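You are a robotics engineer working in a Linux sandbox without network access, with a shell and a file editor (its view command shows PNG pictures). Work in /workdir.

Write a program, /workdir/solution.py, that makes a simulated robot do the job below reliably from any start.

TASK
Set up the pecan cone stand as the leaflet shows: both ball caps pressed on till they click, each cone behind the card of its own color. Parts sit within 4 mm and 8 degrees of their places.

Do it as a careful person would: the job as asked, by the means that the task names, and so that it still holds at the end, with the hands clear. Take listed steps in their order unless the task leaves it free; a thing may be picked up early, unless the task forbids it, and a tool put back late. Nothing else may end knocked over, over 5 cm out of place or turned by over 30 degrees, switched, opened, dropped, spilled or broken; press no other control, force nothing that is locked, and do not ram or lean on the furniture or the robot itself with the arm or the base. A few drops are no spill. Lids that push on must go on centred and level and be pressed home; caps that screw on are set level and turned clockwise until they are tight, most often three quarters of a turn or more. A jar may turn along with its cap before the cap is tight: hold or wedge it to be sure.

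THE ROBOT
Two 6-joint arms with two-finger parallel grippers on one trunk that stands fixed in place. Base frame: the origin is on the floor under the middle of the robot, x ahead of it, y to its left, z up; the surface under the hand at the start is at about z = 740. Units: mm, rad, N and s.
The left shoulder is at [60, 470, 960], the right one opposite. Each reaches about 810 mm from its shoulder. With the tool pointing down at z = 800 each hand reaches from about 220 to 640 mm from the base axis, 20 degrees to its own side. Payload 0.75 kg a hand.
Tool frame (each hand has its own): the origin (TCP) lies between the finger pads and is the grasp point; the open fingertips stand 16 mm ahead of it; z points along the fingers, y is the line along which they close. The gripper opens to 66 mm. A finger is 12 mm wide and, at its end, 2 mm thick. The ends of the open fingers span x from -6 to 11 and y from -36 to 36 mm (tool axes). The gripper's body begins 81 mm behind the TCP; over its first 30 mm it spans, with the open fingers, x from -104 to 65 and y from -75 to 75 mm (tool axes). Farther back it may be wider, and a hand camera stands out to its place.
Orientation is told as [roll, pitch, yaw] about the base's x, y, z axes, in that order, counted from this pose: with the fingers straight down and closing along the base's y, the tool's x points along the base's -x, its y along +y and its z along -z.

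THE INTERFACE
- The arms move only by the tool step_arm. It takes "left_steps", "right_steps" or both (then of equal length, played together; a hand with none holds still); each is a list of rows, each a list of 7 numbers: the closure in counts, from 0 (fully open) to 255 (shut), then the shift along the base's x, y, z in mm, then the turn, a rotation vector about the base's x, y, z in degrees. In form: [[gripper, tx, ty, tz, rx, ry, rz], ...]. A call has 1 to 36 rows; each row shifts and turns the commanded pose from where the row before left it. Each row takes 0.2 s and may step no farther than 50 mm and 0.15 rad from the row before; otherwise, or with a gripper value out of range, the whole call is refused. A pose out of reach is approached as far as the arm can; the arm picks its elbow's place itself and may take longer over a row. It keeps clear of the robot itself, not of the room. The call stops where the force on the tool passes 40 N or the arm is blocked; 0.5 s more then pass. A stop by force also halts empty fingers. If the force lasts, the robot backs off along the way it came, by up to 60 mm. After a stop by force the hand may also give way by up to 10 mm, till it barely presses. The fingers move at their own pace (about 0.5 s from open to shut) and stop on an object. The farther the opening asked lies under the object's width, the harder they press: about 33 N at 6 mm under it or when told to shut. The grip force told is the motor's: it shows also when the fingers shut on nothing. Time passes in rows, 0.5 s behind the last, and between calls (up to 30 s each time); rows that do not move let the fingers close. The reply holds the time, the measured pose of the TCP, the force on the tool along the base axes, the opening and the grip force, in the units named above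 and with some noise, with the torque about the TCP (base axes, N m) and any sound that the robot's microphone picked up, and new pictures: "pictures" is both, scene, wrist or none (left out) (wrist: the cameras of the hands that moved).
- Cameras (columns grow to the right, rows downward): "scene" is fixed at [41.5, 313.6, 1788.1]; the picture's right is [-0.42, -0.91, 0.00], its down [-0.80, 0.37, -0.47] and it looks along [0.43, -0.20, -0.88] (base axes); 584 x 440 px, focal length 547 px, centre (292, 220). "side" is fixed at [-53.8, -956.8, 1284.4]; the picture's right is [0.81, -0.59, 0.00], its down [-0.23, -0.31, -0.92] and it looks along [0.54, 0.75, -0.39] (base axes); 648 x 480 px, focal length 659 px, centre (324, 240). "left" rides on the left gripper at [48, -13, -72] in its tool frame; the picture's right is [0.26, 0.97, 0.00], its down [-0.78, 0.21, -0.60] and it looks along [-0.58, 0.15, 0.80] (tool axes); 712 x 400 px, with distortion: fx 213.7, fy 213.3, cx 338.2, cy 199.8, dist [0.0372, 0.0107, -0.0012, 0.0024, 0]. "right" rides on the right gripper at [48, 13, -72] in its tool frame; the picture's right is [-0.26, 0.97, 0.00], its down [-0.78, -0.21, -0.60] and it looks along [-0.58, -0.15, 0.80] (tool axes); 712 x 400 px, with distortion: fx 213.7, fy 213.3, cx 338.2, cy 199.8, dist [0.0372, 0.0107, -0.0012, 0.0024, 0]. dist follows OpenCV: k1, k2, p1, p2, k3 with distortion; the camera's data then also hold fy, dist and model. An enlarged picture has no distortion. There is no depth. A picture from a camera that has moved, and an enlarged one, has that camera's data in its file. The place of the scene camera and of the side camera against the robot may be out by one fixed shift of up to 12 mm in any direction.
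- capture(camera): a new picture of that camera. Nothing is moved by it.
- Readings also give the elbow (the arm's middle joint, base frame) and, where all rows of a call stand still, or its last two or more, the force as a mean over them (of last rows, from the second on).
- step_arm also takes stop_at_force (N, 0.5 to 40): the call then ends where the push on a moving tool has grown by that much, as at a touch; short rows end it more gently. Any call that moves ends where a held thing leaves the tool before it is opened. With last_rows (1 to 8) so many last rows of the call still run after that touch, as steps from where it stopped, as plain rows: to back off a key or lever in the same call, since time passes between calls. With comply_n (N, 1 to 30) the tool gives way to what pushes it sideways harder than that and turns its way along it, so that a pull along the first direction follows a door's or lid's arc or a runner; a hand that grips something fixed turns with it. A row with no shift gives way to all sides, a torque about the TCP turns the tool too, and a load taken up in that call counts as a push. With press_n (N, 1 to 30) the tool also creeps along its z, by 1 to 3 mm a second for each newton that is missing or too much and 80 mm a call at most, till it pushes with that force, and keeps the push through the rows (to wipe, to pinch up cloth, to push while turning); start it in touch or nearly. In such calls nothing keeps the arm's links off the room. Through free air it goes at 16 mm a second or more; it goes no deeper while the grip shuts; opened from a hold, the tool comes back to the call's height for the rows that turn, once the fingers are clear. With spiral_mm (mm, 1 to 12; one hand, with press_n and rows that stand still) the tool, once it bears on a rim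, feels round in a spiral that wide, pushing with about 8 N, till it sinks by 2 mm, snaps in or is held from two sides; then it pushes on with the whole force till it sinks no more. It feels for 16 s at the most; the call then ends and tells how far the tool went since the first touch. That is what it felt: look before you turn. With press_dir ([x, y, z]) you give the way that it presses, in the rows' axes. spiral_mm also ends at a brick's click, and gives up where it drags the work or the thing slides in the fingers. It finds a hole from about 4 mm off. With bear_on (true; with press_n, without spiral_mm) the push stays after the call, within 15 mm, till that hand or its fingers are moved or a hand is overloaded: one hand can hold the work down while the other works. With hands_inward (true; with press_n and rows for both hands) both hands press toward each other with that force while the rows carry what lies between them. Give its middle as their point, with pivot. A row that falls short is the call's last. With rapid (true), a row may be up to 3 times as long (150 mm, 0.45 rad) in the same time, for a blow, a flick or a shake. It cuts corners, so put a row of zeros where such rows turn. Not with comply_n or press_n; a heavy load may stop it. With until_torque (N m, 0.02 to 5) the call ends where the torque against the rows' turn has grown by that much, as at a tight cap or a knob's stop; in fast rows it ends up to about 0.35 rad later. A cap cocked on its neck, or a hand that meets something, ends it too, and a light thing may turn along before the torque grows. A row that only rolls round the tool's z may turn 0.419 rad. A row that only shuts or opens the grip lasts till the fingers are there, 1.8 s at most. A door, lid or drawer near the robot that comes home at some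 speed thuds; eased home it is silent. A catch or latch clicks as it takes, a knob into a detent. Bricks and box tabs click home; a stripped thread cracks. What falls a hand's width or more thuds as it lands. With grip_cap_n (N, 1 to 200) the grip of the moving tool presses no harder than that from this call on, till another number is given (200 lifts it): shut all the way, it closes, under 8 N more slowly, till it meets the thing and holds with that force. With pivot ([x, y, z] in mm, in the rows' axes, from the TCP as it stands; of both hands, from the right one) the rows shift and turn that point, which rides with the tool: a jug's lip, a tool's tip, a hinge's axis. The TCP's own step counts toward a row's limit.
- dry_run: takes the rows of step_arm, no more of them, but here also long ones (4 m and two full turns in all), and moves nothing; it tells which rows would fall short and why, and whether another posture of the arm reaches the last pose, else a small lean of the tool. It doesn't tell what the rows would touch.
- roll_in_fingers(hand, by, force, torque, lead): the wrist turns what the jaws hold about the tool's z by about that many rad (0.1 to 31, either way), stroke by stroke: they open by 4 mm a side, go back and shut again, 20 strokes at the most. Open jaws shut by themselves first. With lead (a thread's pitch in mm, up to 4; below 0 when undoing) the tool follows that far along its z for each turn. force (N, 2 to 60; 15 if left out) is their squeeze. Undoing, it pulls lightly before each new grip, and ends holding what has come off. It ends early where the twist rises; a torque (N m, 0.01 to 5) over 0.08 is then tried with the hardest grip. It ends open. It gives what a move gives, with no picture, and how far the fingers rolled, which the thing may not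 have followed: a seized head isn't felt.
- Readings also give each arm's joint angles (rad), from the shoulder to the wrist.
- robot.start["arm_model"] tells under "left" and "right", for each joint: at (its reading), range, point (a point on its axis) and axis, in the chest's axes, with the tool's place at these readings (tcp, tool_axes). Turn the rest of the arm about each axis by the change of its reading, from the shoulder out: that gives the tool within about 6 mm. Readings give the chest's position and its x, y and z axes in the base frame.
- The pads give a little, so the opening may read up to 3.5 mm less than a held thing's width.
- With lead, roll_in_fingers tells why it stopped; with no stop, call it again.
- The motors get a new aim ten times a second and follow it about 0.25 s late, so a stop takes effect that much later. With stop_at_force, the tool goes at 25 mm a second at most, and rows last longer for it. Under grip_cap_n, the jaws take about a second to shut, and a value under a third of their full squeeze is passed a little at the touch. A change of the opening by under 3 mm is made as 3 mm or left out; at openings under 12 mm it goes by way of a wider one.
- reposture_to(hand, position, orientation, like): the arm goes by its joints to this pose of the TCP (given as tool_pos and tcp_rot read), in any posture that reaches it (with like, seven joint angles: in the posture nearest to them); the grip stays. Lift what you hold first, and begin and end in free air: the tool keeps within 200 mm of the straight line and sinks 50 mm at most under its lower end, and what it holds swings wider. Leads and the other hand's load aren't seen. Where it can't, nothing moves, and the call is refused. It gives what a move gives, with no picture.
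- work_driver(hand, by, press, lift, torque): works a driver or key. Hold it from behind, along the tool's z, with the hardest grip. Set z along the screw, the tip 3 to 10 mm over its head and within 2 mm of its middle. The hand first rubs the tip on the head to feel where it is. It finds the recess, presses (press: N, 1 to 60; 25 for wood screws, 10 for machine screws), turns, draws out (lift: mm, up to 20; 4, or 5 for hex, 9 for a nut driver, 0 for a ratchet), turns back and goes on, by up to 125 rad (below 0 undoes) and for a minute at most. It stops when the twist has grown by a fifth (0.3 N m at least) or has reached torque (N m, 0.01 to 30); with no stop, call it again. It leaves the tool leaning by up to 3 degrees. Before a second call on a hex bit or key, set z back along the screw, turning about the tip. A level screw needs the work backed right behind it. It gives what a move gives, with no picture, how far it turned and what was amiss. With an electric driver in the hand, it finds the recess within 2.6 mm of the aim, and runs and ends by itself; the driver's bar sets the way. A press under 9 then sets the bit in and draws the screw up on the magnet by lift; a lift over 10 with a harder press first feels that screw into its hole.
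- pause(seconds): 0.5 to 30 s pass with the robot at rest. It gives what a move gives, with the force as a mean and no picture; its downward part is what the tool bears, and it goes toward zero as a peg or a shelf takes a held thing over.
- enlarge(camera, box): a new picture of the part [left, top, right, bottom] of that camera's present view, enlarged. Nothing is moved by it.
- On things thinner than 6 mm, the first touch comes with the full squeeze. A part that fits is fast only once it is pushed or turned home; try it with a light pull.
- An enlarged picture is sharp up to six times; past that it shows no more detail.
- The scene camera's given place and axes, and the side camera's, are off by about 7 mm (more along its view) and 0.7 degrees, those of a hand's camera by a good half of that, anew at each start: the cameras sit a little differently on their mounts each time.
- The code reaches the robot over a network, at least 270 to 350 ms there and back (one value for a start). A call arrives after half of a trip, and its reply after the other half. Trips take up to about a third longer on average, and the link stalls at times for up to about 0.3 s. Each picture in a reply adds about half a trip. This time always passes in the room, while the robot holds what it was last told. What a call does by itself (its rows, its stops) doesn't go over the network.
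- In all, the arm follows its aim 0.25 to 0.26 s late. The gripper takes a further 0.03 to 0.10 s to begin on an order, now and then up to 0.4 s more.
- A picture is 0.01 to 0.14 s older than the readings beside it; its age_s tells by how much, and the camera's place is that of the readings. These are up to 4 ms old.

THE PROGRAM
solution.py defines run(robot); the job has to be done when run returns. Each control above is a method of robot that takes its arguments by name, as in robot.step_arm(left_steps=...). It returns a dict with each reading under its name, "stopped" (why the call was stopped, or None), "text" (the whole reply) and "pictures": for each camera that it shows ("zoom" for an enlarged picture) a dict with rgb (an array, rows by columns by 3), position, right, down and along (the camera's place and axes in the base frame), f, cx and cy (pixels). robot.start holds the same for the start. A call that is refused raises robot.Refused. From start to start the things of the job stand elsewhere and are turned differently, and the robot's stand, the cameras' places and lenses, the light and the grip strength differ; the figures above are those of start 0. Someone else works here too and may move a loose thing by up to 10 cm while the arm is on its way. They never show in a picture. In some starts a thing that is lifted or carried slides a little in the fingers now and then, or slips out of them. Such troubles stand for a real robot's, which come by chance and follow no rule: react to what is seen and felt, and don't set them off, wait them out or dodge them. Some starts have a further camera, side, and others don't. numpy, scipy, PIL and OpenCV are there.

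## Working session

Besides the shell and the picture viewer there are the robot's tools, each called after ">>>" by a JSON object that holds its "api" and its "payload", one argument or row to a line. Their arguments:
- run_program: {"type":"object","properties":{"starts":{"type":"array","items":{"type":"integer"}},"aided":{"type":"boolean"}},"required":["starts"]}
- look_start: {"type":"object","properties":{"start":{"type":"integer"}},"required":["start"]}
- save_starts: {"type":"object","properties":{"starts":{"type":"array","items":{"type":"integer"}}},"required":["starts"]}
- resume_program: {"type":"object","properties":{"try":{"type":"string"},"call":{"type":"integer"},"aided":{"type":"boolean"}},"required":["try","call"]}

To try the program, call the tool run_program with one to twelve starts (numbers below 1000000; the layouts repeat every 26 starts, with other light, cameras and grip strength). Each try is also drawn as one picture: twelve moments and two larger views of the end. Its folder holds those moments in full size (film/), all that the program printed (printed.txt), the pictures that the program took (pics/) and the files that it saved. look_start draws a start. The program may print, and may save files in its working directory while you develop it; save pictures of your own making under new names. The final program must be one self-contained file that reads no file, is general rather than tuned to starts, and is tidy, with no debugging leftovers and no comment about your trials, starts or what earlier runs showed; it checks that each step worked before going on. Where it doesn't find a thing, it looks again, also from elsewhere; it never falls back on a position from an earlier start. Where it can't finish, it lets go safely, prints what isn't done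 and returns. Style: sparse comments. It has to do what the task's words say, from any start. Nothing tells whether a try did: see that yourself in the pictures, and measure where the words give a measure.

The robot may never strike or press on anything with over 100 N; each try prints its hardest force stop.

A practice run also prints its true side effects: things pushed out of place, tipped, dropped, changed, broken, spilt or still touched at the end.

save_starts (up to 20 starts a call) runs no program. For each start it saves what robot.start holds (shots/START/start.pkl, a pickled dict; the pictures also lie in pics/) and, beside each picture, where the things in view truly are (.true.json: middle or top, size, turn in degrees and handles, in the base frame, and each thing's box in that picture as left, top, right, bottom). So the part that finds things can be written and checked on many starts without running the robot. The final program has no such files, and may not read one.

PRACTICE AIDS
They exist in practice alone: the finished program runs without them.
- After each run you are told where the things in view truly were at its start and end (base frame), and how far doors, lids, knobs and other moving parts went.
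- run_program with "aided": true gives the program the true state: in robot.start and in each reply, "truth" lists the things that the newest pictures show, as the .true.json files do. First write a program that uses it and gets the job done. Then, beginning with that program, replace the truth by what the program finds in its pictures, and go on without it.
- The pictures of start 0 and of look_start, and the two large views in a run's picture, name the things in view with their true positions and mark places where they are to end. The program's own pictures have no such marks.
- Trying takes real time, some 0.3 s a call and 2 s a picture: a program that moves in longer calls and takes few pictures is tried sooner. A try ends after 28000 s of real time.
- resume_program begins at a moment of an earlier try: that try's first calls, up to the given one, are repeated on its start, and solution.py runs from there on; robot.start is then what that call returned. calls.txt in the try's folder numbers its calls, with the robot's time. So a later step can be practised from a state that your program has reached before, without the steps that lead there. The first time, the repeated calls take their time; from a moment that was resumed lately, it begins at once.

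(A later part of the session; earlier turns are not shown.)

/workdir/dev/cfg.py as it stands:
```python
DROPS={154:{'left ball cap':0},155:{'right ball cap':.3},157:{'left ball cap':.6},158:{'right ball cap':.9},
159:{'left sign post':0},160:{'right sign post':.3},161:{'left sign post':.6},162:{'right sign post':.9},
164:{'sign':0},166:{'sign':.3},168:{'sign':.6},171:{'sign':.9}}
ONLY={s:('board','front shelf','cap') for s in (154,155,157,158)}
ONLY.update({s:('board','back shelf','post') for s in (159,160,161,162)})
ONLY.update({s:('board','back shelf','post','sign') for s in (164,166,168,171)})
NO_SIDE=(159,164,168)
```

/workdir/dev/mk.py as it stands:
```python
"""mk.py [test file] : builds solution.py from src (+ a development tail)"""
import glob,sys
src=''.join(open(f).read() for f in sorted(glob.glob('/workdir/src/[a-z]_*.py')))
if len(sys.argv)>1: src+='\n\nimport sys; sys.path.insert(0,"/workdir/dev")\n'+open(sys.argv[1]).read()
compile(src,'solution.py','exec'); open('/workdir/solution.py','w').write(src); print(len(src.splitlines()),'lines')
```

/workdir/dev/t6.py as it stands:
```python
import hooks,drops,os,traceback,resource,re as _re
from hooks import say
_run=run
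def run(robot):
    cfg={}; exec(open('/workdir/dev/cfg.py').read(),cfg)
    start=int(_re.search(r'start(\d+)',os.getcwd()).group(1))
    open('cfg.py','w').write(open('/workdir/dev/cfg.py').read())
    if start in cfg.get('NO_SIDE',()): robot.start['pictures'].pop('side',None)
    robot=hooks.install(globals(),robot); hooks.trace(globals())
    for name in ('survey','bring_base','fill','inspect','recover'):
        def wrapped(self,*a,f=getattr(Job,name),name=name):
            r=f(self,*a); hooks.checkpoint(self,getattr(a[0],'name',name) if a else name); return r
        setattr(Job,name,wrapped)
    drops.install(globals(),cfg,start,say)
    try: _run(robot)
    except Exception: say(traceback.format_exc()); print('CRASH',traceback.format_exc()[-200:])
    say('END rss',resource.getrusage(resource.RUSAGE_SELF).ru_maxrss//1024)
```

```bash
cd /workdir && export OMP_NUM_THREADS=1 PYTHONPATH=$PYTHONPATH:/workdir/dev && cp solution.py /tmp/solution_039.py && python3 dev/mk.py && (timeout 500 python3 dev/dry.py 3 2>&1 | tail -8) & cd /workdir && cat src/i_skill.py; wait
```

```text
# ---------------------------------------------------------------- handling

# how far the hand may run ahead of a thing that it slides
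LEAD = np.array([7, 7, 0, 0, 0, rad(5)])


def surroundings(thing, margin):
    P = apply(thing.T, np.vstack(thing.shape.corners))
    return np.array(slices(np.c_[P.min(0) - margin, P.max(0) + margin]))


class Handler(Planner):
    """Takes things up, passes them on, slides them and lays them down."""

    def sight(self, cameras, P, focus, thorough=False):
        for thing, sure in zip(focus, self.look(cameras, P, focus, thorough)):
            if sure < 0.45:
                raise Trouble(f"the {thing} isn't to be seen where it should be")

    def make_sure_of(self, thing, arm, point):
        """Has a close look at a thing that is about to be taken at a point, and at its neighbours."""
        close = self.snap(arm.name, np.vstack([round_about(point, 65), surroundings(thing, 25)]))
        sure, = self.fit([close], {thing: 5})
        wide = [self.snap(camera, round_about(thing.middle, 210)) for camera in self.fixed]
        for moved in self.review([close, *wide], thing):
            raise Trouble(f"the {moved} isn't where it was")
        if sure < 0.45:
            raise Trouble(f"the {thing} isn't to be seen where it should be")

    def line_up(self, arm, target, points, tolerance, onward=10, look=None):
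        """Brings points that ride with the tool over their places; look, on the way, puts the target right."""
        for attempt in range(6):
            arm.descend(target(), onward, (0.7, 0.45, 0.33)[min(attempt, 2)])
            miss = arm.miss(target(), points)
            if look and attempt == 0:
                look()
            elif norm(miss[:, :2], axis=1).max() < tolerance * (1 + 0.2 * attempt) and abs(miss[:, 2]).max() < 1.5:
                return

    def grasp(self, arm, thing, hold, grips):
        arm.set_fingers(grips.opening)
        above = lambda: raised(thing.T @ hold, grips.rise)
        self.travel(arm, above())
        self.make_sure_of(thing, arm, apply(thing.T @ hold, TIP))
        goal = aim = raised(thing.T @ hold, -grips.sink)
        leeway = {"sign": 1.7, "cone": 1.4}.get(thing.kind, 1.0)
        for tolerance in (2.2, 3, 4):
            self.line_up(arm, above, [TIP], leeway, grips.rise)
            arm.move(aim, speed=8)
            miss = arm.miss(goal, TIP)
            if norm(miss) < tolerance * leeway:
                if thing.shape.radius > 100:
                    # the fingers wouldn't notice if a long thing had been moved along itself meanwhile
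                    self.make_sure_of(thing, arm, apply(arm.T, TIP))
                return self.shut_on(arm, thing, hold, grips)
            if norm(miss) > 7 * leeway:
                break
            aim = at(*np.clip(0.5 * miss, -2.5, 2.5)) @ goal
            arm.move(above(), speed=10)
        raise Trouble(f"the fingers don't get down round the {thing}")

    def shut_on(self, arm, thing, hold, grips):
        if arm.load > 8 and not grips.sink:
            arm.move(raised(arm.T, 1.5))
        slip = untwist(inv(arm.T) @ thing.T @ hold, TIP) * [1, 0, 1, 0, 1, 0]
        arm.set_fingers(0, grips.force)
        if not max(grips.width - 4.5, 0.2) < arm.width < grips.width + 3:
            raise Trouble(f"the fingers missed the {thing}")
        arm.grips, arm.least_width = grips, 0.7 * arm.width - 0.2
        arm.hold(thing, twist(slip, TIP) @ inv(hold))

    def take(self, arm, thing, hold, grips, tip=UPRIGHT):
        thing.berths = [thing.T]
        self.grasp(arm, thing, tip @ hold, grips)
        arm.hold(thing, arm.grip @ tip)
        arm.move(raised(arm.T, 13), speed=4)
        arm.move(raised(arm.T, grips.rise - 10), speed=10)

    def let_go(self, arm):
        arm.held = None
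        arm.set_fingers(arm.grips.opening)
        arm.move(raised(arm.T, arm.grips.rise), speed=10)

    def shift(self, thing, grips, plan):
        """Takes a thing to the stop that a plan gives, if there is one; tells whether there was."""
        cost, arm, hold, stop = plan
        if cost < np.inf:
            self.take(arm, thing, hold, grips)
            self.lay(arm, stop)
        return cost < np.inf

    def held_stances(self, arm, poses, rise, extra):
        grips = copy(arm.grips)
        grips.poses, grips.costs = inv(arm.grip)[None], np.zeros(1)
        return Stances(self, arm, arm.held, poses, grips, max(rise, grips.rise), extra)

    def best_stance(self, arm, poses, rise, extra=0.0):
        """Of these poses for the held thing and of the turns that leave it looking the same, takes the handiest."""
        stances = self.held_stances(arm, poses, rise, extra)
        if stances.least() == np.inf:
            raise Trouble(f"the {arm.held} sits awkwardly in the fingers")
        p = stances.best.argmin()
        arm.hold(arm.held, inv(stances.hold(p, 0)))
        return poses[p]

    def watch_held(self, arm, P, others=(), play=3, thorough=False):
        self.sight([arm.name, *self.fixed], P, dict.fromkeys([arm.held, *others], play), thorough)

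    def lay(self, arm, T):
        thing = arm.held
        self.best_stance(arm, [T], 0)
        tool = lambda height: raised(T, height) @ inv(arm.grip)
        self.travel(arm, tool(25))
        P = surroundings(Thing(thing.kind, T=T), 35)
        self.watch_held(arm, P)
        self.line_up(arm, lambda: tool(12), [TIP], 2.0)
        arm.move(tool(-2), speed=4)
        thing.T, thing.on = T, None
        for under in self.all(thing.kind):
            if norm(T[:3, 3] - raised(under.T, 10)[:3, 3]) < 15 and T[2, 3] > under.T[2, 3] + 5:
                thing.sit(under, inv(under.T) @ raised(at(*T[:2, 3], TABLE, yaw_of(T)), 10), sliding(1.5, 0.8))
        self.let_go(arm)
        self.sight([arm.name], P, {thing: 5})

    def find_hole(self, arm):
        """The way that the hole of a held cap faces, in the tool's axes; the other hand may look at its far side."""
        other, s, cameras = self.other(arm), arm.side, [arm.name]
        expected, shown = arm.held.facing @ arm.T[:3, :3], pointing((410, -62 * s, 1010), 90 * s, 60, 90 * s)
        for roll in [None] + [0, 90, 180, 240] * bool(expected[2] >= 0.3 * norm(expected)):
            if roll is not None:
                self.travel(arm, shown @ at(yaw=rad(roll * s)), giving_way=not roll)
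                self.travel(other, pointing((375, 35 * s, 1045), -80 * s, 30, -80 * s), giving_way=False)
                cameras = self.lenses
            views = [self.snap(camera, surroundings(arm.held, 25)) for camera in cameras]
            self.fit(views, {arm.held: 3})
            contrast, way = max((hole_of(view, arm.held) for view in views), key=lambda hole: hole[0])
            if contrast > 0.35:
                return way @ arm.T[:3, :3]
        # a hole that shows from no side lies under a pad
        return expected if roll is None else Y

    def right_cap(self, cap, _):
        """Takes up a cap that may have rolled, and lays it down with its hole as far down as the arm can turn it."""
        starts = self.starts(cap)
        for some in starts:
            _, closing, approach = np.moveaxis(cap.facing @ (cap.T @ some.holds)[..., :3, :3], -1, 0)
            some.add_cost(4 * abs(closing) + 3 * np.arccos(np.clip(approach, -1, 1)))
        best = min(starts, key=Stances.least)
        if best.least() == np.inf:
            return False
        arm = best.arm
        self.take(arm, cap, best.hold(0, best.best.argmin()), best.grips)
        hole = self.find_hole(arm)
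        self.park(self.other(arm))
        poses, extra = (some[::12][:40] for some in self.free_spots(cap))
        for R in sorted(best.grips.poses[:, :3, :3], key=lambda R: R[2] @ hole):
            arm.hold(cap, pose(R.T, apply(arm.grip, cap.shape.middle) - R.T @ cap.shape.middle))
            if self.held_stances(arm, poses, 0, extra).least() < np.inf:
                break
        self.lay(arm, self.best_stance(arm, poses, 0, extra))
        facing = arm.T[:3, :3] @ hole
        cap.facing = facing if facing[2] > -np.cos(rad(20)) else None
        return True

    def back_off(self, arm):
        """Gets a hand clear of what it was working on; it keeps what it has lifted."""
        thing = arm.held
        if arm.has_dropped:
            self.lose(thing)
            arm.held = None
        elif thing and thing.kind in SLIDES and thing.T[2, 3] < TABLE + 4:
            thing.T, thing.on, arm.held = at(*thing.T[:2, 3], TABLE, yaw_of(thing.T)), None, None
        if arm.closure == 255 and not arm.held:
            arm.set_fingers(arm.width + 8)
        if arm.T[2, 3] < 1000:
            arm.sweep([arm.q, self.above(arm, arm.q, arm.T[2, 3] + 45)], speed=8)

    def recover(self, attempt):
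        """Gets both hands out of the way, and looks where everything is."""
        arms = sorted(self.arms.values(), key=lambda arm: arm.held is not None)
        for arm in arms:
            self.back_off(arm)
        for arm in 2 * arms:
            with suppress(Trouble):
                if arm.has_dropped:
                    self.back_off(arm)
                self.park(arm)
        while attempt in (2, 5) and any(t.fallen for t in self.things):
            self.lose(next(t for t in self.things if t.fallen))
        views = [view for camera in (["scene"] if attempt % 2 else self.fixed) for view in self.overview(camera)]
        turn = (0, 70, -70)[attempt % 3]
        self.gather(views)
        self.look_about(views, turn)
        if self.review(views):
            self.gather(views)
            self.look_about(views, turn)

    def relay(self, thing, starts, ends, tip=UPRIGHT):
        """Takes a thing up and hands it to the other arm, if that gets it to its end; tells whether it does."""
        cost, arm, hold, meeting, holds = self.by_hand(thing, starts, ends)
        if cost < np.inf:
            self.take(arm, thing, hold, starts[0].grips, tip)
            self.hand_over(arm, meeting, holds)
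        return cost < np.inf

    def hand_over(self, giver, T, holds):
        """Takes the held thing to T, where the other hand takes it over."""
        thing, taker, grips = giver.held, self.other(giver), giver.grips
        given, taken = holds
        turn = min(grips.turns, key=lambda turn: norm(turn @ inv(giver.grip) - given))
        giver.hold(thing, giver.grip @ inv(turn))
        self.travel(giver, T @ inv(giver.grip))
        taker.set_fingers(LIFTS[thing.kind].opening)
        before = lambda: backed(thing.T @ taken, 45)
        self.travel(taker, before(), giving_way=False)
        P = round_about(thing.middle, 130)
        self.sight([taker.name, giver.name], P, {thing: 3})
        self.line_up(taker, before, [TIP], 1.5)
        taker.move(thing.T @ taken, speed=8)
        with suppress(Trouble):
            # this is stopped if it pulls the thing out of the giver's fingers, which does no harm
            taker.set_fingers(0, LIFTS[thing.kind].force)
        self.shut_on(taker, thing, taken, LIFTS[thing.kind])
        giver.held, thing.rest = None, 0
        giver.set_fingers(grips.opening)
        giver.move(backed(giver.T, 60), speed=12)
        self.park(giver)

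    def slide(self, thing, way):
        """Slides a thing along as much of the way as one hold allows; tells whether there is one."""
        grips = SLIDES[thing.kind]
        options = self.stances(thing, way, grips)
        while True:
            costs = np.array([stances.best for stances in options])
            lasting = np.isfinite(costs.cumsum(1))
            gains = np.where(lasting, 1 - 0.25 * np.minimum(costs, 3), 0).sum(1)
            k, g = np.unravel_index(gains.argmax(), gains.shape)
            count = lasting[k, :, g].sum()
            if count < 2:
                return False
            if all(options[k].confirm(p, g) for p in range(count)):
                break
        arm = options[k].arm
        self.grasp(arm, thing, grips.poses[g], grips)
        lead = np.zeros(6)
        for first in range(1, count, 3):
            part = way[first:min(first + 3, count)]
            arm.move(*(twist(lead, T[:3, 3]) @ T @ inv(arm.grip) for T in part), speed=8)
            self.set_level(arm, thing)
            lead = np.clip(0.5 * lead + 0.7 * untwist(part[-1] @ inv(thing.T), thing.T[:3, 3]), -LEAD, LEAD)
        arm.move(arm.T)
        thing.on = None
        self.let_go(arm)
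        self.sight([arm.name, "scene"], surroundings(thing, 20), {thing: 5})
        return True

    def set_level(self, arm, thing):
        """Looks where a thing has got to that is held but lies on the table."""
        thing.T, thing.on, arm.held = at(*thing.T[:2, 3], TABLE, yaw_of(thing.T)), None, None
        self.sight([arm.name, "scene"], surroundings(thing, 20), {thing: 10})
        arm.hold(thing, inv(arm.T) @ thing.T)
2789 lines
3 ok 69s calls 395 rows 3563 pics 305
   L:shelf10 lay(271,352,0) L:shelf10 lay(282,352,10) L:base30w10.4 slid(522,54,-109) L:base15w10.4 slid(387,24,-19) R:board30 >30 R:board10 >10 L:shelf10 >10 L:shelf10 >10 R:cap0 >0 R:cap20 >20 L:cone29 >50 L:cone29 >50 L:cone29 >50 R:post30 >30 R:post40 >40 R:sign30 hand >30 L:cone1 >80 L:cone9 >70 L:cone9 >70 R:card20 >24 R:card10 >16 R:card20 >24
```

```bash
cd /workdir && cat src/j_job.py
```

```text
# ---------------------------------------------------------------- the job

# for each kind: how deep it goes onto or into its place, how well it has to be lined up, and its play when there
FITS = {"board": (10, 0.8, spread((0.4, 0.5, 0.3), (0.2, 0.6, 0.3))),
        "shelf": (22, 1.0, spread((0.8, 0.5, 0.4), (0.3, 0.2, 0.3))),
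        "cap": (12, 0.9, spread((0.8, 0.6, 1.0), 0.1)),
        "cone": (73, 1.0, spread((0.8, 0.8, 1.0), (2.0, 2.0, 0.1))),
        "post": (12, 0.9, spread((0.8, 0.6, 0.5), (0.6, 0.6, 0.1))),
        "sign": (14, 1.0, spread((1.2, 0.8, 0.5), (1.0, 0.2, 0.4))),
        "card": (7, 0.8, spread((0.4, 0.4, 0.7), (2.5, 0.5, 0.5)))}
# the cones leave no room for the hand right above a card, so it goes in leaning forward, till the slot has pried it
# somewhat upright in the fingers, and drops the last bit
CARD_LEAN, CARD_PRY, CARD_DROP = rad(13), rad(4.5), 3.0
# the parts that may be laid elsewhere when they are in the way
MOVABLE = "shelf", "cap", "cone"


class Place:
    """Where a part belongs: on a point of one or two parts that are put up before it."""

    def __init__(self, name, kind, paint, *bearers):
        self.name, self.kind, self.paint, self.bearers, self.thing = name, kind, paint, bearers, None
        self.seat = at(*np.mean([apply(place.seat, point) for place, point in bearers], 0)) if bearers else np.eye(4)
        self.ground = bearers[0][0].ground if bearers else self

    def goal(self):
        points = [apply(place.thing.T, point) for place, point in self.bearers]
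        along = points[1] - points[0] if len(points) == 2 else self.bearers[0][0].thing.T[:3, 0]
        return at(*np.mean(points, 0), np.arctan2(along[1], along[0]))

    def entry(self):
        return self.goal() @ pose(rx(CARD_LEAN), CARD_DROP * Z) if self.kind == "card" else self.goal()

    def surroundings(self):
        return surroundings(Thing(self.kind, T=raised(self.goal(), FITS[self.kind][0] / 2)), 30)

    def holds(self, thing, slack=1.0):
        """Whether a thing sits well in this place."""
        point, lean = (np.array([0, 0, 5.0]), 9) if self.kind == "card" else (thing.shape.middle, 5)
        off = norm(apply(thing.T, point) - apply(self.goal(), point))
        high = abs(apply(thing.T, thing.shape.ends)[:, 2] - self.goal()[2, 3]).max()
        return off < 3.2 * slack and high < 2.8 * slack and (deg(tilt_of(thing.T)) < lean * slack or self.kind == "cap")


def leaflet_steps():
    """The base, and the places in the order of the leaflet."""
    base, ends = Place("base", "base", None), (("left", -END), ("right", END))
    rows = [(paint, COLOURS[paint]) for paint in ("blue", "green", "red")]
    boards = [Place(f"{end} end board", "board", None, (base, (u, 14, 6))) for end, u in ends]
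    on_boards = lambda name, kind, point: [Place(f"{end} {name}", kind, None, (board, point))
                                           for (end, _), board in zip(ends, boards)]
    front = Place("front shelf", "shelf", None, *((board, (0, -36, 82)) for board in boards))
    back = Place("back shelf", "shelf", None, *((board, (0, 36, 110)) for board in boards))
    caps, posts = on_boards("ball cap", "cap", (0, -36, 92)), on_boards("sign post", "post", (0, 36, 120))
    cones = lambda row, shelf: [Place(f"{paint} {row} cone", "cone", paint, (shelf, (u, 0, -63))) for paint, u in rows]
    sign = Place("sign", "sign", None, *((post, (0, 0, 71)) for post in posts))
    cards = [Place(f"{paint} card", "card", paint, (base, (u, -72, 6))) for paint, u in rows]
    return base, [*boards[::-1], front, back, *caps, *cones("back", back), *posts, sign, *cones("front", front), *cards]


class Job(Handler):
    def __init__(self, robot):
        super().__init__(robot)
        self.ground, self.places = leaflet_steps()
        self.troubles = 0

    @property
    def base(self):
        return self.ground.thing

    def left_at(self, place):
        return [t for t in self.things if t.on is self.base and t.seat is place.seat]

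    def parts_for(self, place):
        """The parts that may be taken up for a place: the one that sits badly there, or else the loose ones."""
        if any(other.thing for other in self.places for bearer, _ in other.bearers if bearer is place):
            return []
        used = [t for t in self.family(self.base) if not t.fallen] + [other.thing for other in self.places]
        return self.left_at(place) or [t for t in self.all(place.kind, place.paint) if t not in used and self.family(t) == [t]]

    def site_cost(self, poses):
        """How hard it would be to put the stand up with its base at each of the poses."""
        rack = self.all("rack")[0]
        near = min(self.arms.values(), key=lambda arm: norm(shoulder(arm.side) - rack.middle))
        overhang = self.edge - footprint(self.base, poses)[..., 0].min(1)
        costs = np.where((overhang < 55) & (poses[:, 0, 3] < 480), np.maximum(overhang, 0) / 60, np.inf)
        for place in self.places:
            if place.kind in ("board", "card", "shelf", "sign") and np.isfinite(costs).any():
                arm, grips, ok = near if place.kind in ("board", "card") else self.other(near), LIFTS[place.kind], costs < 9
                costs[ok] += Stances(self, arm, None, poses[ok] @ place.seat, grips, grips.rise).best.min(1)
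                costs[~ok] = np.inf
        return costs

    def bring_base(self):
        """Does the next move that gets the base to where both arms can work on it; tells whether it is there."""
        self.empty_hands()
        if not self.all("base") or not self.all("rack"):
            raise Trouble("the base or the rack of parts isn't to be found")
        self.ground.thing = self.all("base")[0]
        movable = [t for t in self.things if t.kind in MOVABLE]
        way = self.way_over_table(self.base, self.site_cost, movable)
        if way is None:
            raise Trouble("there is no way to get the base within reach")
        if len(way) == 1:
            return True
        prints = footprint(self.base, way[1:])
        blocking = [t for t in movable if floor_room(prints, [t]).min() < 10]
        if blocking and not self.move_aside(blocking, way[-1], [Thing("base", T=T) for T in way]):
            raise Trouble(f"the {blocking[0]} can't be got out of the way of the base")
        if not blocking and not self.slide(self.base, way):
            raise Trouble("there is no hold to slide the base by")
        return False

    def move_aside(self, things, site, keep_clear):
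        """Lays one of the things where it can be got to the base at site later on; tells whether it could."""
        plans = []
        for thing in [self.family(t)[-1] for t in things]:
            place = next(p for p in self.places[::-1] if p.kind == thing.kind and p.paint in (None, thing.paint))
            stops, ends = self.stops(thing, keep_clear=keep_clear), self.stances(thing, [site @ place.seat])
            plans.append((self.by_table(self.starts(thing), stops, ends), thing))
        plan, thing = min(plans, key=lambda some: some[0][0])
        return self.shift(thing, LIFTS[thing.kind], plan) or any(self.make_handy(t, None) for _, t in plans)

    def fill(self, place):
        """Does the next move that gets a part to its place; tells whether it is there."""
        if self.base not in self.things:
            raise Trouble("the stand isn't to be found")
        for thing, *_ in self.lost:
            if thing.fallen and thing.kind == place.kind and self.troubles < 3:
                raise Trouble(f"the {thing} isn't to be found")
        holders = lambda: [arm for arm in self.arms.values() if arm.held]
        if len(holders()) != 1 or self.troubles % 2 == 0 or holders()[0].held.facing is not None:
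            self.empty_hands()
            if place.kind == "card":
                self.name_cards()
            if self.already_there(place):
                return True
            parts = self.parts_for(place)
            astray = [t for t in parts if t.fallen or toppled(t)]
            free = all(gap(t, Thing(place.kind, T=place.goal()), 1) > 0 for t in astray)
            if not (self.fetch(astray, place) or free and self.fetch([t for t in parts if t not in astray], place)):
                raise Trouble(f"no part can be got to the place of the {place.name}")
        return any(self.put_up(arm, place) for arm in holders())

    def name_cards(self):
        """Tells the cards apart by the hues in which they show; one that has hardly shown is looked at first."""
        cards = [card for card in self.all("card") if not card.paint]
        for card, turn, arm in product(cards, (-90, 90), self.arms.values()):
            if sum(map(len, card.tones)) < 120:
                heading = deg(yaw_of(card.T)) + turn
                with suppress(Trouble):
                    self.travel(arm, pointing(card.middle + rz(rad(heading)) @ [-90, 0, 130], heading))
                    self.look([arm.name], surroundings(card, 60), {card: 2})
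        hues = {card: np.median(np.vstack([np.zeros(3), *card.tones]), 0) for card in cards}
        for paint, tint in (("red", Y), ("blue", Z), ("green", -Y - Z))[:len(hues)]:
            card = max(hues, key=lambda card: hues[card] @ tint)
            card.paint = paint
            del hues[card]

    def already_there(self, place):
        """Has a close look at what was left at a place or fell into it; tells whether that sits well."""
        for thing in self.all(place.kind, place.paint):
            if thing.fallen and place.holds(thing, 1.5):
                self.leave(thing, place)
        for thing in self.left_at(place):
            stances = self.stances(thing, [place.entry()])
            cost, arm, hold, _ = self.direct(stances, stances)
            if cost < np.inf:
                arm.set_fingers(LIFTS[thing.kind].opening)
                self.travel(arm, raised(place.entry() @ hold, LIFTS[thing.kind].rise))
                if self.settle(arm, place, thing):
                    return True
        return False

    def ends(self, thing, place, grips=None):
        return self.stances(thing, [place.entry()], grips, FITS[place.kind][0] + 8)

    def fetch(self, parts, place):
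        """Gets one of the parts into a hand that can put it in its place, or a step nearer to that; tells whether it could."""
        rolled = [t for t in parts if t.facing is not None]
        if rolled == parts:
            return any(way(cap, place) for way in (self.right_cap, self.make_room) for cap in rolled)
        parts = [t for t in parts if t not in rolled]
        plans = [(*self.direct(self.starts(t, grips), self.ends(t, place, grips)), t, grips)
                 for t in parts for grips in lifts(t)]
        if any(plan[0] < np.inf for plan in plans):
            _, arm, hold, _, thing, grips = min(plans, key=lambda plan: plan[0])
            self.take(arm, thing, hold, grips)
            return True
        ways = self.pass_on, self.turn_round, self.clear_away, self.reach_for, self.make_handy
        return any(way(thing, place) for way in (*ways[::1 if self.troubles < 4 else -1], self.make_room) for thing in parts)

    def pass_on(self, thing, place):
        """Takes a thing up and hands it to the other arm."""
        return any(self.relay(thing, self.starts(thing, grips), self.ends(thing, place)) for grips in lifts(thing))

    def turn_round(self, thing, place):
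        """Lays a thing down where it can be taken with a hold that suits its place."""
        plan = lambda grips: self.by_table(self.starts(thing, grips), self.stops(thing, grips), self.ends(thing, place, grips))
        return thing.kind != "card" and any(self.shift(thing, grips, plan(grips)) for grips in lifts(thing))

    def clear_away(self, thing, place):
        """Lays a thing that has fallen awkwardly flat on a free part of the table, within reach of the arm that needs it."""
        if not (thing.fallen or toppled(thing)):
            return False
        poses, extra = self.free_spots(thing)
        ends = self.ends(thing, place)[::-1 if toppled(thing) else 1]
        extra += np.min([some.best.min(1) + end.least() for some, end in zip(self.stances(thing, poses, lifts(thing)[0]), ends)], 0)
        plan = lambda grips: self.direct(self.starts(thing, grips), self.stances(thing, poses, grips, extra=extra))
        return any(self.shift(thing, grips, plan(grips)) for grips in lifts(thing) + SPARE.get(thing.kind, []))

    def reach_for(self, thing, place):
        """Tips a far sign into the fingers of one arm and hands it to the other."""
        if thing.kind != "sign" or toppled(thing):
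            return False
        options = [(self.stances(thing, [thing.T @ tip], FAR_OFF, slant=0.9), tip) for tip in TIPS]
        options.sort(key=lambda option: min(some.best.min() for some in option[0]))
        ends = self.ends(thing, place)
        return any(self.relay(thing, starts, ends, tip) for starts, tip in options)

    def make_handy(self, thing, _):
        """Slides a thing that lies too far off or too close to the robot to be lifted."""
        def worth(poses):
            costs = np.min([some.best.min(1) for some in self.stances(thing, poses)], 0)
            return np.where(footprint(thing, poses)[..., 0].min(1) > PLATFORM + 65, 3 * costs, np.inf)

        if thing.kind not in SLIDES or thing.on is not None or thing.fallen or toppled(thing):
            return False
        way = self.way_over_table(thing, worth)
        return way is not None and self.slide(thing, way)

    def make_room(self, thing, _):
        """Lays the nearest of the loose parts round a thing elsewhere."""
        loose = [t for t in self.things if t.kind in MOVABLE and t is not thing and (t.on is None or t.fallen)]
        near = sorted((t for t in loose if gap(t, thing, 70) < 70), key=lambda t: gap(t, thing, 70))
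        return any(self.move_aside([t], self.base.T, [body(0.0, 0.0, surroundings(thing, 60))]) for t in near)

    def put_up(self, arm, place):
        thing, ground, (depth, tolerance, _) = arm.held, place.ground.thing, FITS[place.kind]
        thing.berths.append(place.goal())
        self.best_stance(arm, [place.entry()], depth + 8)
        tool = lambda height: raised(place.entry(), height) @ inv(arm.grip)
        self.travel(arm, tool(depth + 15))
        self.watch_held(arm, place.surroundings(), [ground])
        if self.crowding(arm, thing, tool(0), arm.grips, 0) == np.inf:
            raise Trouble(f"the {thing} sits awkwardly in the fingers")
        if place.kind == "cone":
            depth = 25
            arm.move(tool(depth + 20), speed=8)
        ends = lambda: apply(arm.grip, thing.shape.ends)
        under = lambda height: arm.miss(tool(height), ends())[:, 2]
        look = lambda: self.watch_held(arm, place.surroundings(), [ground], 2, thorough=attempt > 2)
        arm.snapped = entered = False
        for attempt in range(18):
            self.line_up(arm, lambda: tool(depth + 3), ends(), tolerance, look=look if entered or attempt % 3 == 0 else None)
            arm.move(tool(depth - (4.5 if place.kind == "card" else 6)), speed=2.5)
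            entered = under(depth).min() > 2.2
            if entered and self.seat(arm, place, look):
                break
            for _ in range(3):
                arm.move(raised(arm.T, 3 + max(under(depth + 3).max(), 3)), speed=4)
                if under(depth + 3).max() < 0:
                    break
        else:
            thing.upset()
            raise Trouble(f"the {thing} doesn't go in")
        self.leave(thing, place)
        self.let_go(arm)
        thing.fast = place.kind == "cap" and arm.snapped
        return self.settle(arm, place, thing)

    def leave(self, thing, place):
        depth, _, play = FITS[place.kind]
        thing.sit(place.ground.thing, place.seat, play, (0, 0, depth))
        thing.rest = 0
        if place.kind in ("cap", "card"):
            thing.T = place.goal()

    def seat(self, arm, place, look):
        """Takes a part that has entered its place on down; tells whether it may be let go."""
        thing, goal = arm.held, place.goal()
        if place.kind == "cone":
            arm.move(raised(goal, 1) @ inv(arm.grip), speed=5)
            return True
        if place.kind == "card":
            pried = arm.grip @ twist(np.r_[0, 0, 0, -CARD_PRY * X], thing.pivot)
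            arm.move(raised(place.entry(), -1) @ pose(rx(-CARD_PRY)) @ inv(pried), speed=3)
            look()
            return place.holds(thing, 2.8)
        arm.move(raised(goal, -2) @ inv(arm.grip), speed=5)
        if place.kind == "cap":
            if arm.snapped or place.holds(thing, 1.15) and self.press_home(arm, (9, 13, 16, 19)):
                return True
            # if the hand has gone deeper than the cap can, the fingers have slid
            arm.hold(thing, inv(arm.T) @ raised(thing.T, max(goal[2, 3] - thing.T[2, 3], 0)))
            look()
            # a cap that is half way down its peg rights itself when it is let go
            off = thing.middle - apply(place.goal(), thing.shape.middle)
            return norm(off[:2]) < 5 and -3.5 < off[2] < 7
        for force in (4, 7, 11):
            arm.push(force, force, force, 0, 0)
            if thing.T[2, 3] < goal[2, 3] + 1:
                break
        look()
        return place.holds(thing, 1.3)

    def settle(self, arm, place, thing):
        """Looks at a part that was left at its place, and presses a cap that hasn't clicked; tells whether it sits well."""
        sure, = self.look([arm.name, *self.fixed], place.surroundings(), {thing: 3})
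        if sure < 0.45 and not thing.fast:
            if sure < 0.3:
                self.lose(thing)
            raise Trouble(f"the {thing} isn't to be seen at its place")
        if place.kind == "cap" and not thing.fast:
            self.press_cap(arm, place, thing)
        if thing.fast or place.holds(thing):
            place.thing = thing
        return place.thing is not None

    def press_home(self, arm, forces):
        """Bears down harder and harder till a cap snaps on, or the fingers slide; tells whether it snapped."""
        lowest = arm.T[2, 3] - 4.5
        with suppress(Trouble):
            for force in forces:
                if arm.snapped or arm.T[2, 3] < lowest or arm.load > 26:
                    break
                arm.push(force, force, force)
        arm.push(0, 0)
        return arm.snapped

    def press_cap(self, arm, place, cap):
        """Presses a cap that sits on its peg with the tips of the fingers."""
        arm.set_fingers(7)
        arm.snapped, R = False, arm.T[:3, :3]
        tool = lambda height: pose(R, apply(place.goal(), (0, 0, 23 + height)) - R @ TIP)
        for _ in range(3):
            self.line_up(arm, lambda: tool(7), [TIP], 1.0)
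            arm.move(tool(-1), speed=2.5)
            self.press_home(arm, (9, 13, 16, 19, 22))
            arm.move(raised(arm.T, 25), speed=10)
            cap.fast = arm.snapped
            self.sight([arm.name, *self.fixed], place.surroundings(), {cap: 3, self.base: 3})
            if cap.fast or not place.holds(cap):
                break

    def set_aside(self, arm):
        """Lays the held thing on the table; what doesn't stand by itself goes back into the rack."""
        thing, rack = arm.held, Place("rack", "rack", None)
        if thing.kind in ("board", "card") and not toppled(thing) and self.all("rack"):
            rack.thing = self.all("rack")[0]
            self.put_up(arm, Place("rack", thing.kind, thing.paint, (rack, thing.home)))
        else:
            poses, extra = self.free_spots(thing)
            self.lay(arm, self.best_stance(arm, poses, 0, extra))

    def put_down(self, arm):
        """Lowers the held thing onto a free part of the table, however it sits in the fingers."""
        thing, T = arm.held, self.parks[arm.name]
        P = apply(T, np.vstack([apply(arm.grip, thing.shape.wires), TIP]))
        for spot in self.free_spots(thing)[0][::50]:
            with suppress(Trouble):
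                if arm.held and not arm.has_dropped:
                    self.travel(arm, at(*spot[:2, 3] - P[:, :2].mean(0), TABLE + 25 - P[:, 2].min()) @ T)
                    arm.move(raised(arm.T, -23), speed=4)
                    self.lose(thing)
                    self.let_go(arm)

    def empty_hands(self):
        for arm in [arm for arm in self.arms.values() if arm.held]:
            try:
                self.set_aside(arm)
            except Trouble:
                self.back_off(arm)
                if arm.held:
                    self.put_down(arm)
                raise

    def persist(self, move, *arguments):
        """Repeats a move, recovering from what goes wrong, till it tells that its step is done."""
        self.troubles, self.setbacks, upset = 0, [], False
        for _ in range(20):
            try:
                if upset:
                    self.recover(self.troubles - 1)
                upset = False
                if move(*arguments):
                    return
            except (Trouble, self.robot.Refused) as trouble:
                print(f"{trouble}; looking again")
                self.troubles, upset = self.troubles + 1, True
                self.setbacks += [arm.T for arm in self.arms.values()]
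                if self.troubles > 8:
                    raise
        raise Trouble("many moves led nowhere")

    def inspect(self):
        """Looks the stand over from its front, and frees the places whose parts are amiss; tells whether none is."""
        arm = min(self.arms.values(), key=lambda arm: apply(inv(self.base.T), shoulder(arm.side))[1])
        self.park(self.other(arm))
        toward = deg(yaw_of(self.base.T)) + 90
        for back, height, lean in ((380, 250, 60), (330, 270, 55), (260, 250, 45), (160, 260, 20)):
            with suppress(Trouble):
                self.travel(arm, pointing(apply(self.base.T, (0, -back, height)), toward, lean, toward))
                break
        P = round_about(self.base.T[:3, 3], 130, 245)
        views = [self.snap(camera, P) for camera in (arm.name, *self.fixed)]
        self.park(arm)
        views += [self.snap(camera, P) for camera in self.fixed]
        self.fit(views, {self.base: 2})
        amiss = []
        for place in self.places:
            thing = place.thing
            others = [t for t in self.things if t is not thing]
            sure = support([Trace(view, [thing], others) for view in views])
            if not place.holds(thing, 1.2) if sure > 0.4 else share_shown(views, [thing], others) > 0.3:
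                amiss.append(place)
        for place in amiss:
            print(f"the {place.name} seems out of place")
            place.thing = None
        return not amiss

    def assemble(self):
        self.persist(self.survey)
        self.persist(self.bring_base)
        for _ in range(3):
            for place in self.places:
                if not place.thing:
                    self.persist(self.fill, place)
            if self.inspect():
                return

    def stand_down(self):
        """Lets go of everything and gets the hands clear."""
        for move in (self.back_off, self.set_aside, self.put_down, self.park):
            for arm in self.arms.values():
                if arm.held or move in (self.back_off, self.park):
                    with suppress(Trouble, self.robot.Refused):
                        move(arm)


def run(robot):
    job = Job(robot)
    try:
        job.assemble()
    except (Trouble, robot.Refused) as trouble:
        print(f"giving up: {trouble}")
        job.stand_down()
    undone = [place.name for place in job.places if not place.thing]
    undone += [f"the click of the {p.name}" for p in job.places if p.kind == "cap" and p.thing and not p.thing.fast]
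    print("not done: " + ", ".join(undone) if undone else "the stand is set up")
```

```bash
cd /workdir && cat dev/drops.py && rm -rf /tmp/src_040 && cp -r src /tmp/src_040 && python3 dev/mk.py dev/t6.py
```

```text
import numpy as np
def install(G,cfg,start,say):
    Job,Trouble,norm,SWEEP=G['Job'],G['Trouble'],G['norm'],G['SWEEP']
    drops=dict(cfg.get('DROPS',{}).get(start,{})); ONLY=cfg.get('ONLY',())
    if isinstance(ONLY,dict): ONLY=ONLY.get(start,())
    def drop(arm):
        say('TEST DROP',arm.held,'from',arm.held.T[:3,3].round(0)); thing,arm.held=arm.held,None
        arm.set_fingers(min(arm.width+14,66)); arm.set_fingers(0); arm.held=thing; arm.least_width=np.inf
        raise Trouble(f'the {thing} slipped out (test)')
    put_up=Job.put_up
    def put_up2(self,arm,place):
        share=drops.pop(place.name,None)
        if share is None: return put_up(self,arm,place)
        if share==0: drop(arm)
        def sweep(route,speed=38.0):
            del arm.sweep
            d=np.r_[0,np.cumsum(norm(np.diff(route,axis=0)*SWEEP,axis=1))]; k=np.searchsorted(d,share*d[-1]*.999)
            q=route[k-1]+(route[k]-route[k-1])*(share*d[-1]-d[k-1])/(d[k]-d[k-1]); arm.sweep(list(route[:k])+[q]); drop(arm)
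        arm.sweep=sweep
        return put_up(self,arm,place)
    Job.put_up=put_up2
    if ONLY:
        fill=Job.fill
        Job.fill=lambda s,p: fill(s,p) if any(w in p.name for w in ONLY) else True
        Job.inspect=lambda s: True
2809 lines
```

>>> {"api": "run_program", "payload": {
  "starts": [154,155,158,159,164,166],
  "aided": true
}}

```text
start 154: the program ran to its end; ended at 1266 s after 553 calls; force stops 0; side effects: none; picture: runs/040_start154/film.png
truly, at the start (base frame, mm): stand base middle [497.0, 51.0, 748.0], turned -88.0 degrees; end board middle [428.0, -138.0, 812.0], turned -89.0 degrees; cone shelf middle [239.0, 12.0, 745.0], turned -91.0 degrees; sign post middle [471.0, -238.0, 788.0], turned -89.0 degrees; end board middle [428.0, -188.0, 812.0], turned -89.0 degrees; cone shelf middle [356.0, 37.0, 745.0], turned -90.0 degrees; sign post middle [387.0, -239.0, 788.0], turned -89.0 degrees; sign board middle [607.0, -223.0, 762.0], turned -79.0 degrees; red pecan cone middle [355.0, 255.0, 753.0], turned -90.0 degrees; red pecan cone middle [515.0, 331.0, 753.0], turned -90.0 degrees; red flavor card middle [434.0, -302.0, 766.0], turned -89.0 degrees; green pecan cone middle [355.0, 331.0, 753.0], turned -90.0 degrees; green pecan cone middle [515.0, 407.0, 753.0], turned -90.0 degrees; green flavor card middle [482.0, -302.0, 766.0], turned -89.0 degrees; blue pecan cone middle [355.0, 407.0, 753.0], turned -90.0 degrees; blue pecan cone middle [515.0, 255.0, 753.0], turned -90.0 degrees
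truly, at the end (base frame, mm): stand base middle [371.0, 59.0, 748.0], turned -30.0 degrees; end board middle [475.0, 15.0, 812.0], turned -30.0 degrees; cone shelf middle [360.0, 39.0, 833.0], turned -30.0 degrees; sign post middle [471.0, -238.0, 788.0], turned -89.0 degrees; end board middle [281.0, 127.0, 812.0], turned -30.0 degrees; cone shelf middle [385.0, 509.0, 745.0], turned -180.0 degrees; sign post middle [387.0, -239.0, 788.0], turned -89.0 degrees; sign board middle [607.0, -223.0, 762.0], turned -79.0 degrees; red pecan cone middle [355.0, 255.0, 753.0], turned -90.0 degrees; red pecan cone middle [515.0, 331.0, 753.0], turned -90.0 degrees; red flavor card middle [434.0, -302.0, 766.0], turned -89.0 degrees; green pecan cone middle [355.0, 331.0, 753.0], turned -90.0 degrees; green pecan cone middle [515.0, 407.0, 753.0], turned -90.0 degrees; green flavor card middle [482.0, -302.0, 766.0], turned -89.0 degrees; blue pecan cone middle [355.0, 407.0, 753.0], turned -90.0 degrees; blue pecan cone middle [515.0, 255.0, 753.0], turned -90.0 degrees
the cap slipped out (test); looking again
not done: back shelf, blue back cone, green back cone, red back cone, left sign post, right sign post, sign, blue front cone, green front cone, red front cone, blue card, green card, red card

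start 155: the program ran to its end; ended at 1016 s after 438 calls; force stops 0; side effects: none; picture: runs/040_start155/film.png
truly, at the start (base frame, mm): stand base middle [555.0, 61.0, 748.0], turned -95.0 degrees; end board middle [580.0, -211.0, 812.0], turned -121.0 degrees; cone shelf middle [318.0, 2.0, 745.0], turned -89.0 degrees; sign post middle [564.0, -319.0, 788.0], turned -121.0 degrees; end board middle [554.0, -254.0, 812.0], turned -121.0 degrees; cone shelf middle [398.0, 70.0, 745.0], turned -91.0 degrees; sign post middle [492.0, -275.0, 788.0], turned -121.0 degrees; sign board middle [694.0, -106.0, 762.0], turned -179.0 degrees; red pecan cone middle [405.0, 255.0, 753.0], turned -90.0 degrees; red pecan cone middle [565.0, 331.0, 753.0], turned -90.0 degrees; red flavor card middle [499.0, -354.0, 766.0], turned -121.0 degrees; green pecan cone middle [405.0, 331.0, 753.0], turned -90.0 degrees; green pecan cone middle [565.0, 407.0, 753.0], turned -90.0 degrees; green flavor card middle [540.0, -379.0, 766.0], turned -121.0 degrees; blue pecan cone middle [405.0, 407.0, 753.0], turned -90.0 degrees; blue pecan cone middle [565.0, 255.0, 753.0], turned -90.0 degrees
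truly, at the end (base frame, mm): stand base middle [402.0, 9.0, 748.0], turned -26.0 degrees; end board middle [307.0, 70.0, 812.0], turned -26.0 degrees; cone shelf middle [392.0, -12.0, 833.0], turned -26.0 degrees; sign post middle [564.0, -319.0, 789.0], turned -121.0 degrees; end board middle [508.0, -29.0, 812.0], turned -26.0 degrees; cone shelf middle [283.0, 301.0, 745.0], turned 90.0 degrees; sign post middle [492.0, -276.0, 789.0], turned -121.0 degrees; sign board middle [694.0, -106.0, 762.0], turned -179.0 degrees; red pecan cone middle [405.0, 255.0, 753.0], turned -90.0 degrees; red pecan cone middle [565.0, 331.0, 753.0], turned -90.0 degrees; red flavor card middle [499.0, -354.0, 766.0], turned -121.0 degrees; green pecan cone middle [405.0, 331.0, 753.0], turned -90.0 degrees; green pecan cone middle [565.0, 407.0, 753.0], turned -90.0 degrees; green flavor card middle [540.0, -379.0, 766.0], turned -121.0 degrees; blue pecan cone middle [405.0, 407.0, 753.0], turned -90.0 degrees; blue pecan cone middle [565.0, 255.0, 753.0], turned -90.0 degrees
the cap slipped out (test); looking again
not done: back shelf, blue back cone, green back cone, red back cone, left sign post, right sign post, sign, blue front cone, green front cone, red front cone, blue card, green card, red card

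start 158: the program ran to its end; ended at 1476 s after 625 calls; force stops 0; side effects: none; picture: runs/040_start158/film.png
truly, at the start (base frame, mm): stand base middle [540.0, 7.0, 748.0], turned -91.0 degrees; end board middle [462.0, -173.0, 812.0], turned -88.0 degrees; cone shelf middle [301.0, 77.0, 745.0], turned -82.0 degrees; sign post middle [507.0, -271.0, 788.0], turned -88.0 degrees; end board middle [463.0, -223.0, 812.0], turned -88.0 degrees; cone shelf middle [402.0, 55.0, 745.0], turned -88.0 degrees; sign post middle [423.0, -274.0, 788.0], turned -88.0 degrees; sign board middle [735.0, -232.0, 762.0], turned -14.0 degrees; red pecan cone middle [405.0, 255.0, 753.0], turned -90.0 degrees; red pecan cone middle [565.0, 331.0, 753.0], turned -90.0 degrees; red flavor card middle [471.0, -337.0, 766.0], turned -88.0 degrees; green pecan cone middle [405.0, 331.0, 753.0], turned -90.0 degrees; green pecan cone middle [565.0, 407.0, 753.0], turned -90.0 degrees; green flavor card middle [519.0, -335.0, 766.0], turned -88.0 degrees; blue pecan cone middle [405.0, 407.0, 753.0], turned -90.0 degrees; blue pecan cone middle [565.0, 255.0, 753.0], turned -90.0 degrees
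truly, at the end (base frame, mm): stand base middle [418.0, 19.0, 748.0], turned -32.0 degrees; end board middle [520.0, -28.0, 812.0], turned -32.0 degrees; cone shelf middle [269.0, 291.0, 745.0], turned 91.0 degrees; sign post middle [506.0, -271.0, 789.0], turned -88.0 degrees; end board middle [330.0, 90.0, 812.0], turned -32.0 degrees; cone shelf middle [406.0, 0.0, 833.0], turned -32.0 degrees; sign post middle [422.0, -274.0, 789.0], turned -88.0 degrees; sign board middle [735.0, -232.0, 762.0], turned -14.0 degrees; red pecan cone middle [405.0, 255.0, 753.0], turned -90.0 degrees; red pecan cone middle [565.0, 331.0, 753.0], turned -90.0 degrees; red flavor card middle [471.0, -337.0, 766.0], turned -88.0 degrees; green pecan cone middle [405.0, 331.0, 753.0], turned -90.0 degrees; green pecan cone middle [565.0, 407.0, 753.0], turned -90.0 degrees; green flavor card middle [519.0, -335.0, 766.0], turned -88.0 degrees; blue pecan cone middle [405.0, 407.0, 753.0], turned -90.0 degrees; blue pecan cone middle [565.0, 255.0, 753.0], turned -90.0 degrees
the cap slipped out (test); looking again
the cap isn't to be seen where it should be; looking again
the cap isn't to be seen where it should be; looking again
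not done: back shelf, blue back cone, green back cone, red back cone, left sign post, right sign post, sign, blue front cone, green front cone, red front cone, blue card, green card, red card

start 159: the program ran to its end; ended at 851 s after 334 calls; force stops 0; side effects: none; picture: runs/040_start159/film.png
truly, at the start (base frame, mm): stand base middle [582.0, -6.0, 748.0], turned -179.0 degrees; end board middle [470.0, -158.0, 812.0], turned -95.0 degrees; cone shelf middle [309.0, 26.0, 745.0], turned -85.0 degrees; sign post middle [502.0, -262.0, 788.0], turned -95.0 degrees; end board middle [465.0, -208.0, 812.0], turned -95.0 degrees; cone shelf middle [397.0, 28.0, 745.0], turned -88.0 degrees; sign post middle [419.0, -254.0, 788.0], turned -95.0 degrees; sign board middle [698.0, -206.0, 762.0], turned -168.0 degrees; red pecan cone middle [405.0, 255.0, 753.0], turned -90.0 degrees; red pecan cone middle [565.0, 331.0, 753.0], turned -90.0 degrees; red flavor card middle [459.0, -322.0, 766.0], turned -95.0 degrees; green pecan cone middle [405.0, 331.0, 753.0], turned -90.0 degrees; green pecan cone middle [565.0, 407.0, 753.0], turned -90.0 degrees; green flavor card middle [506.0, -327.0, 766.0], turned -95.0 degrees; blue pecan cone middle [405.0, 407.0, 753.0], turned -90.0 degrees; blue pecan cone middle [565.0, 255.0, 753.0], turned -90.0 degrees
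truly, at the end (base frame, mm): stand base middle [408.0, 42.0, 748.0], turned -39.0 degrees; end board middle [504.0, -18.0, 812.0], turned -40.0 degrees; cone shelf middle [278.0, 329.0, 745.0], turned 90.0 degrees; sign post middle [527.0, 9.0, 908.0], turned -139.0 degrees; end board middle [331.0, 124.0, 812.0], turned -39.0 degrees; cone shelf middle [439.0, 81.0, 861.0], turned -39.0 degrees; sign post middle [353.0, 152.0, 908.0], turned 127.0 degrees; sign board middle [698.0, -206.0, 762.0], turned -168.0 degrees; red pecan cone middle [405.0, 255.0, 753.0], turned -90.0 degrees; red pecan cone middle [565.0, 331.0, 753.0], turned -90.0 degrees; red flavor card middle [457.0, -323.0, 766.0], turned -95.0 degrees; green pecan cone middle [405.0, 331.0, 753.0], turned -90.0 degrees; green pecan cone middle [565.0, 407.0, 753.0], turned -90.0 degrees; green flavor card middle [505.0, -327.0, 766.0], turned -95.0 degrees; blue pecan cone middle [405.0, 407.0, 753.0], turned -90.0 degrees; blue pecan cone middle [565.0, 255.0, 753.0], turned -90.0 degrees
the post slipped out (test); looking again
not done: front shelf, left ball cap, right ball cap, blue back cone, green back cone, red back cone, sign, blue front cone, green front cone, red front cone, blue card, green card, red card

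start 164: the program ran to its end; ended at 899 s after 358 calls; force stops 0; side effects: none; picture: runs/040_start164/film.png
truly, at the start (base frame, mm): stand base middle [546.0, 67.0, 748.0], turned -86.0 degrees; end board middle [484.0, -196.0, 812.0], turned -89.0 degrees; cone shelf middle [301.0, 37.0, 745.0], turned -92.0 degrees; sign post middle [528.0, -295.0, 788.0], turned -89.0 degrees; end board middle [485.0, -246.0, 812.0], turned -89.0 degrees; cone shelf middle [399.0, -2.0, 745.0], turned -86.0 degrees; sign post middle [444.0, -297.0, 788.0], turned -89.0 degrees; sign board middle [625.0, -231.0, 762.0], turned -107.0 degrees; red pecan cone middle [405.0, 255.0, 753.0], turned -90.0 degrees; red pecan cone middle [565.0, 331.0, 753.0], turned -90.0 degrees; red flavor card middle [492.0, -360.0, 766.0], turned -89.0 degrees; green pecan cone middle [405.0, 331.0, 753.0], turned -90.0 degrees; green pecan cone middle [565.0, 407.0, 753.0], turned -90.0 degrees; green flavor card middle [540.0, -359.0, 766.0], turned -89.0 degrees; blue pecan cone middle [405.0, 407.0, 753.0], turned -90.0 degrees; blue pecan cone middle [565.0, 255.0, 753.0], turned -90.0 degrees
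truly, at the end (base frame, mm): stand base middle [409.0, 6.0, 748.0], turned -38.0 degrees; end board middle [506.0, -52.0, 812.0], turned -38.0 degrees; cone shelf middle [281.0, 279.0, 745.0], turned 90.0 degrees; sign post middle [528.0, -23.0, 908.0], turned -143.0 degrees; end board middle [329.0, 86.0, 812.0], turned -38.0 degrees; cone shelf middle [440.0, 46.0, 861.0], turned -38.0 degrees; sign post middle [351.0, 114.0, 908.0], turned -112.0 degrees; sign board middle [439.0, 45.0, 959.0], turned -38.0 degrees; red pecan cone middle [405.0, 255.0, 753.0], turned -90.0 degrees; red pecan cone middle [565.0, 331.0, 753.0], turned -90.0 degrees; red flavor card middle [492.0, -360.0, 766.0], turned -89.0 degrees; green pecan cone middle [405.0, 331.0, 753.0], turned -90.0 degrees; green pecan cone middle [565.0, 407.0, 753.0], turned -90.0 degrees; green flavor card middle [540.0, -359.0, 766.0], turned -89.0 degrees; blue pecan cone middle [405.0, 407.0, 753.0], turned -90.0 degrees; blue pecan cone middle [565.0, 255.0, 753.0], turned -90.0 degrees
the sign slipped out (test); looking again
not done: front shelf, left ball cap, right ball cap, blue back cone, green back cone, red back cone, blue front cone, green front cone, red front cone, blue card, green card, red card

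start 166: the program ran to its end; ended at 1756 s after 631 calls; force stops 0; side effects: cs sign on the floor; picture: runs/040_start166/film.png
truly, at the start (base frame, mm): stand base middle [569.0, 64.0, 748.0], turned -95.0 degrees; end board middle [475.0, -148.0, 812.0], turned -90.0 degrees; cone shelf middle [313.0, 33.0, 745.0], turned -90.0 degrees; sign post middle [517.0, -248.0, 788.0], turned -90.0 degrees; end board middle [475.0, -198.0, 812.0], turned -90.0 degrees; cone shelf middle [420.0, 36.0, 745.0], turned -88.0 degrees; sign post middle [433.0, -248.0, 788.0], turned -90.0 degrees; sign board middle [675.0, -232.0, 762.0], turned -43.0 degrees; red pecan cone middle [405.0, 255.0, 753.0], turned -90.0 degrees; red pecan cone middle [565.0, 331.0, 753.0], turned -90.0 degrees; red flavor card middle [479.0, -312.0, 766.0], turned -90.0 degrees; green pecan cone middle [405.0, 331.0, 753.0], turned -90.0 degrees; green pecan cone middle [565.0, 407.0, 753.0], turned -90.0 degrees; green flavor card middle [527.0, -312.0, 766.0], turned -90.0 degrees; blue pecan cone middle [405.0, 407.0, 753.0], turned -90.0 degrees; blue pecan cone middle [565.0, 255.0, 753.0], turned -90.0 degrees
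truly, at the end (base frame, mm): stand base middle [390.0, 16.0, 748.0], turned -15.0 degrees; end board middle [502.0, 1.0, 812.0], turned -15.0 degrees; cone shelf middle [277.0, 329.0, 745.0], turned 90.0 degrees; sign post middle [511.0, 35.0, 908.0], turned -135.0 degrees; end board middle [285.0, 59.0, 812.0], turned -15.0 degrees; cone shelf middle [403.0, 65.0, 861.0], turned -15.0 degrees; sign post middle [295.0, 94.0, 908.0], turned -122.0 degrees; sign board middle [135.0, -236.0, 8.0], turned -130.0 degrees; red pecan cone middle [405.0, 255.0, 753.0], turned -90.0 degrees; red pecan cone middle [565.0, 331.0, 753.0], turned -90.0 degrees; red flavor card middle [477.0, -312.0, 766.0], turned -90.0 degrees; green pecan cone middle [405.0, 331.0, 753.0], turned -90.0 degrees; green pecan cone middle [565.0, 407.0, 753.0], turned -90.0 degrees; green flavor card middle [525.0, -312.0, 766.0], turned -90.0 degrees; blue pecan cone middle [405.0, 407.0, 753.0], turned -90.0 degrees; blue pecan cone middle [565.0, 255.0, 753.0], turned -90.0 degrees
the sign slipped out (test); looking again
no part can be got to the place of the sign; looking again
no part can be got to the place of the sign; looking again
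no part can be got to the place of the sign; looking again
no part can be got to the place of the sign; looking again
no part can be got to the place of the sign; looking again
no part can be got to the place of the sign; looking again
no part can be got to the place of the sign; looking again
no part can be got to the place of the sign; looking again
giving up: no part can be got to the place of the sign
not done: front shelf, left ball cap, right ball cap, blue back cone, green back cone, red back cone, sign, blue front cone, green front cone, red front cone, blue card, green card, red card
```

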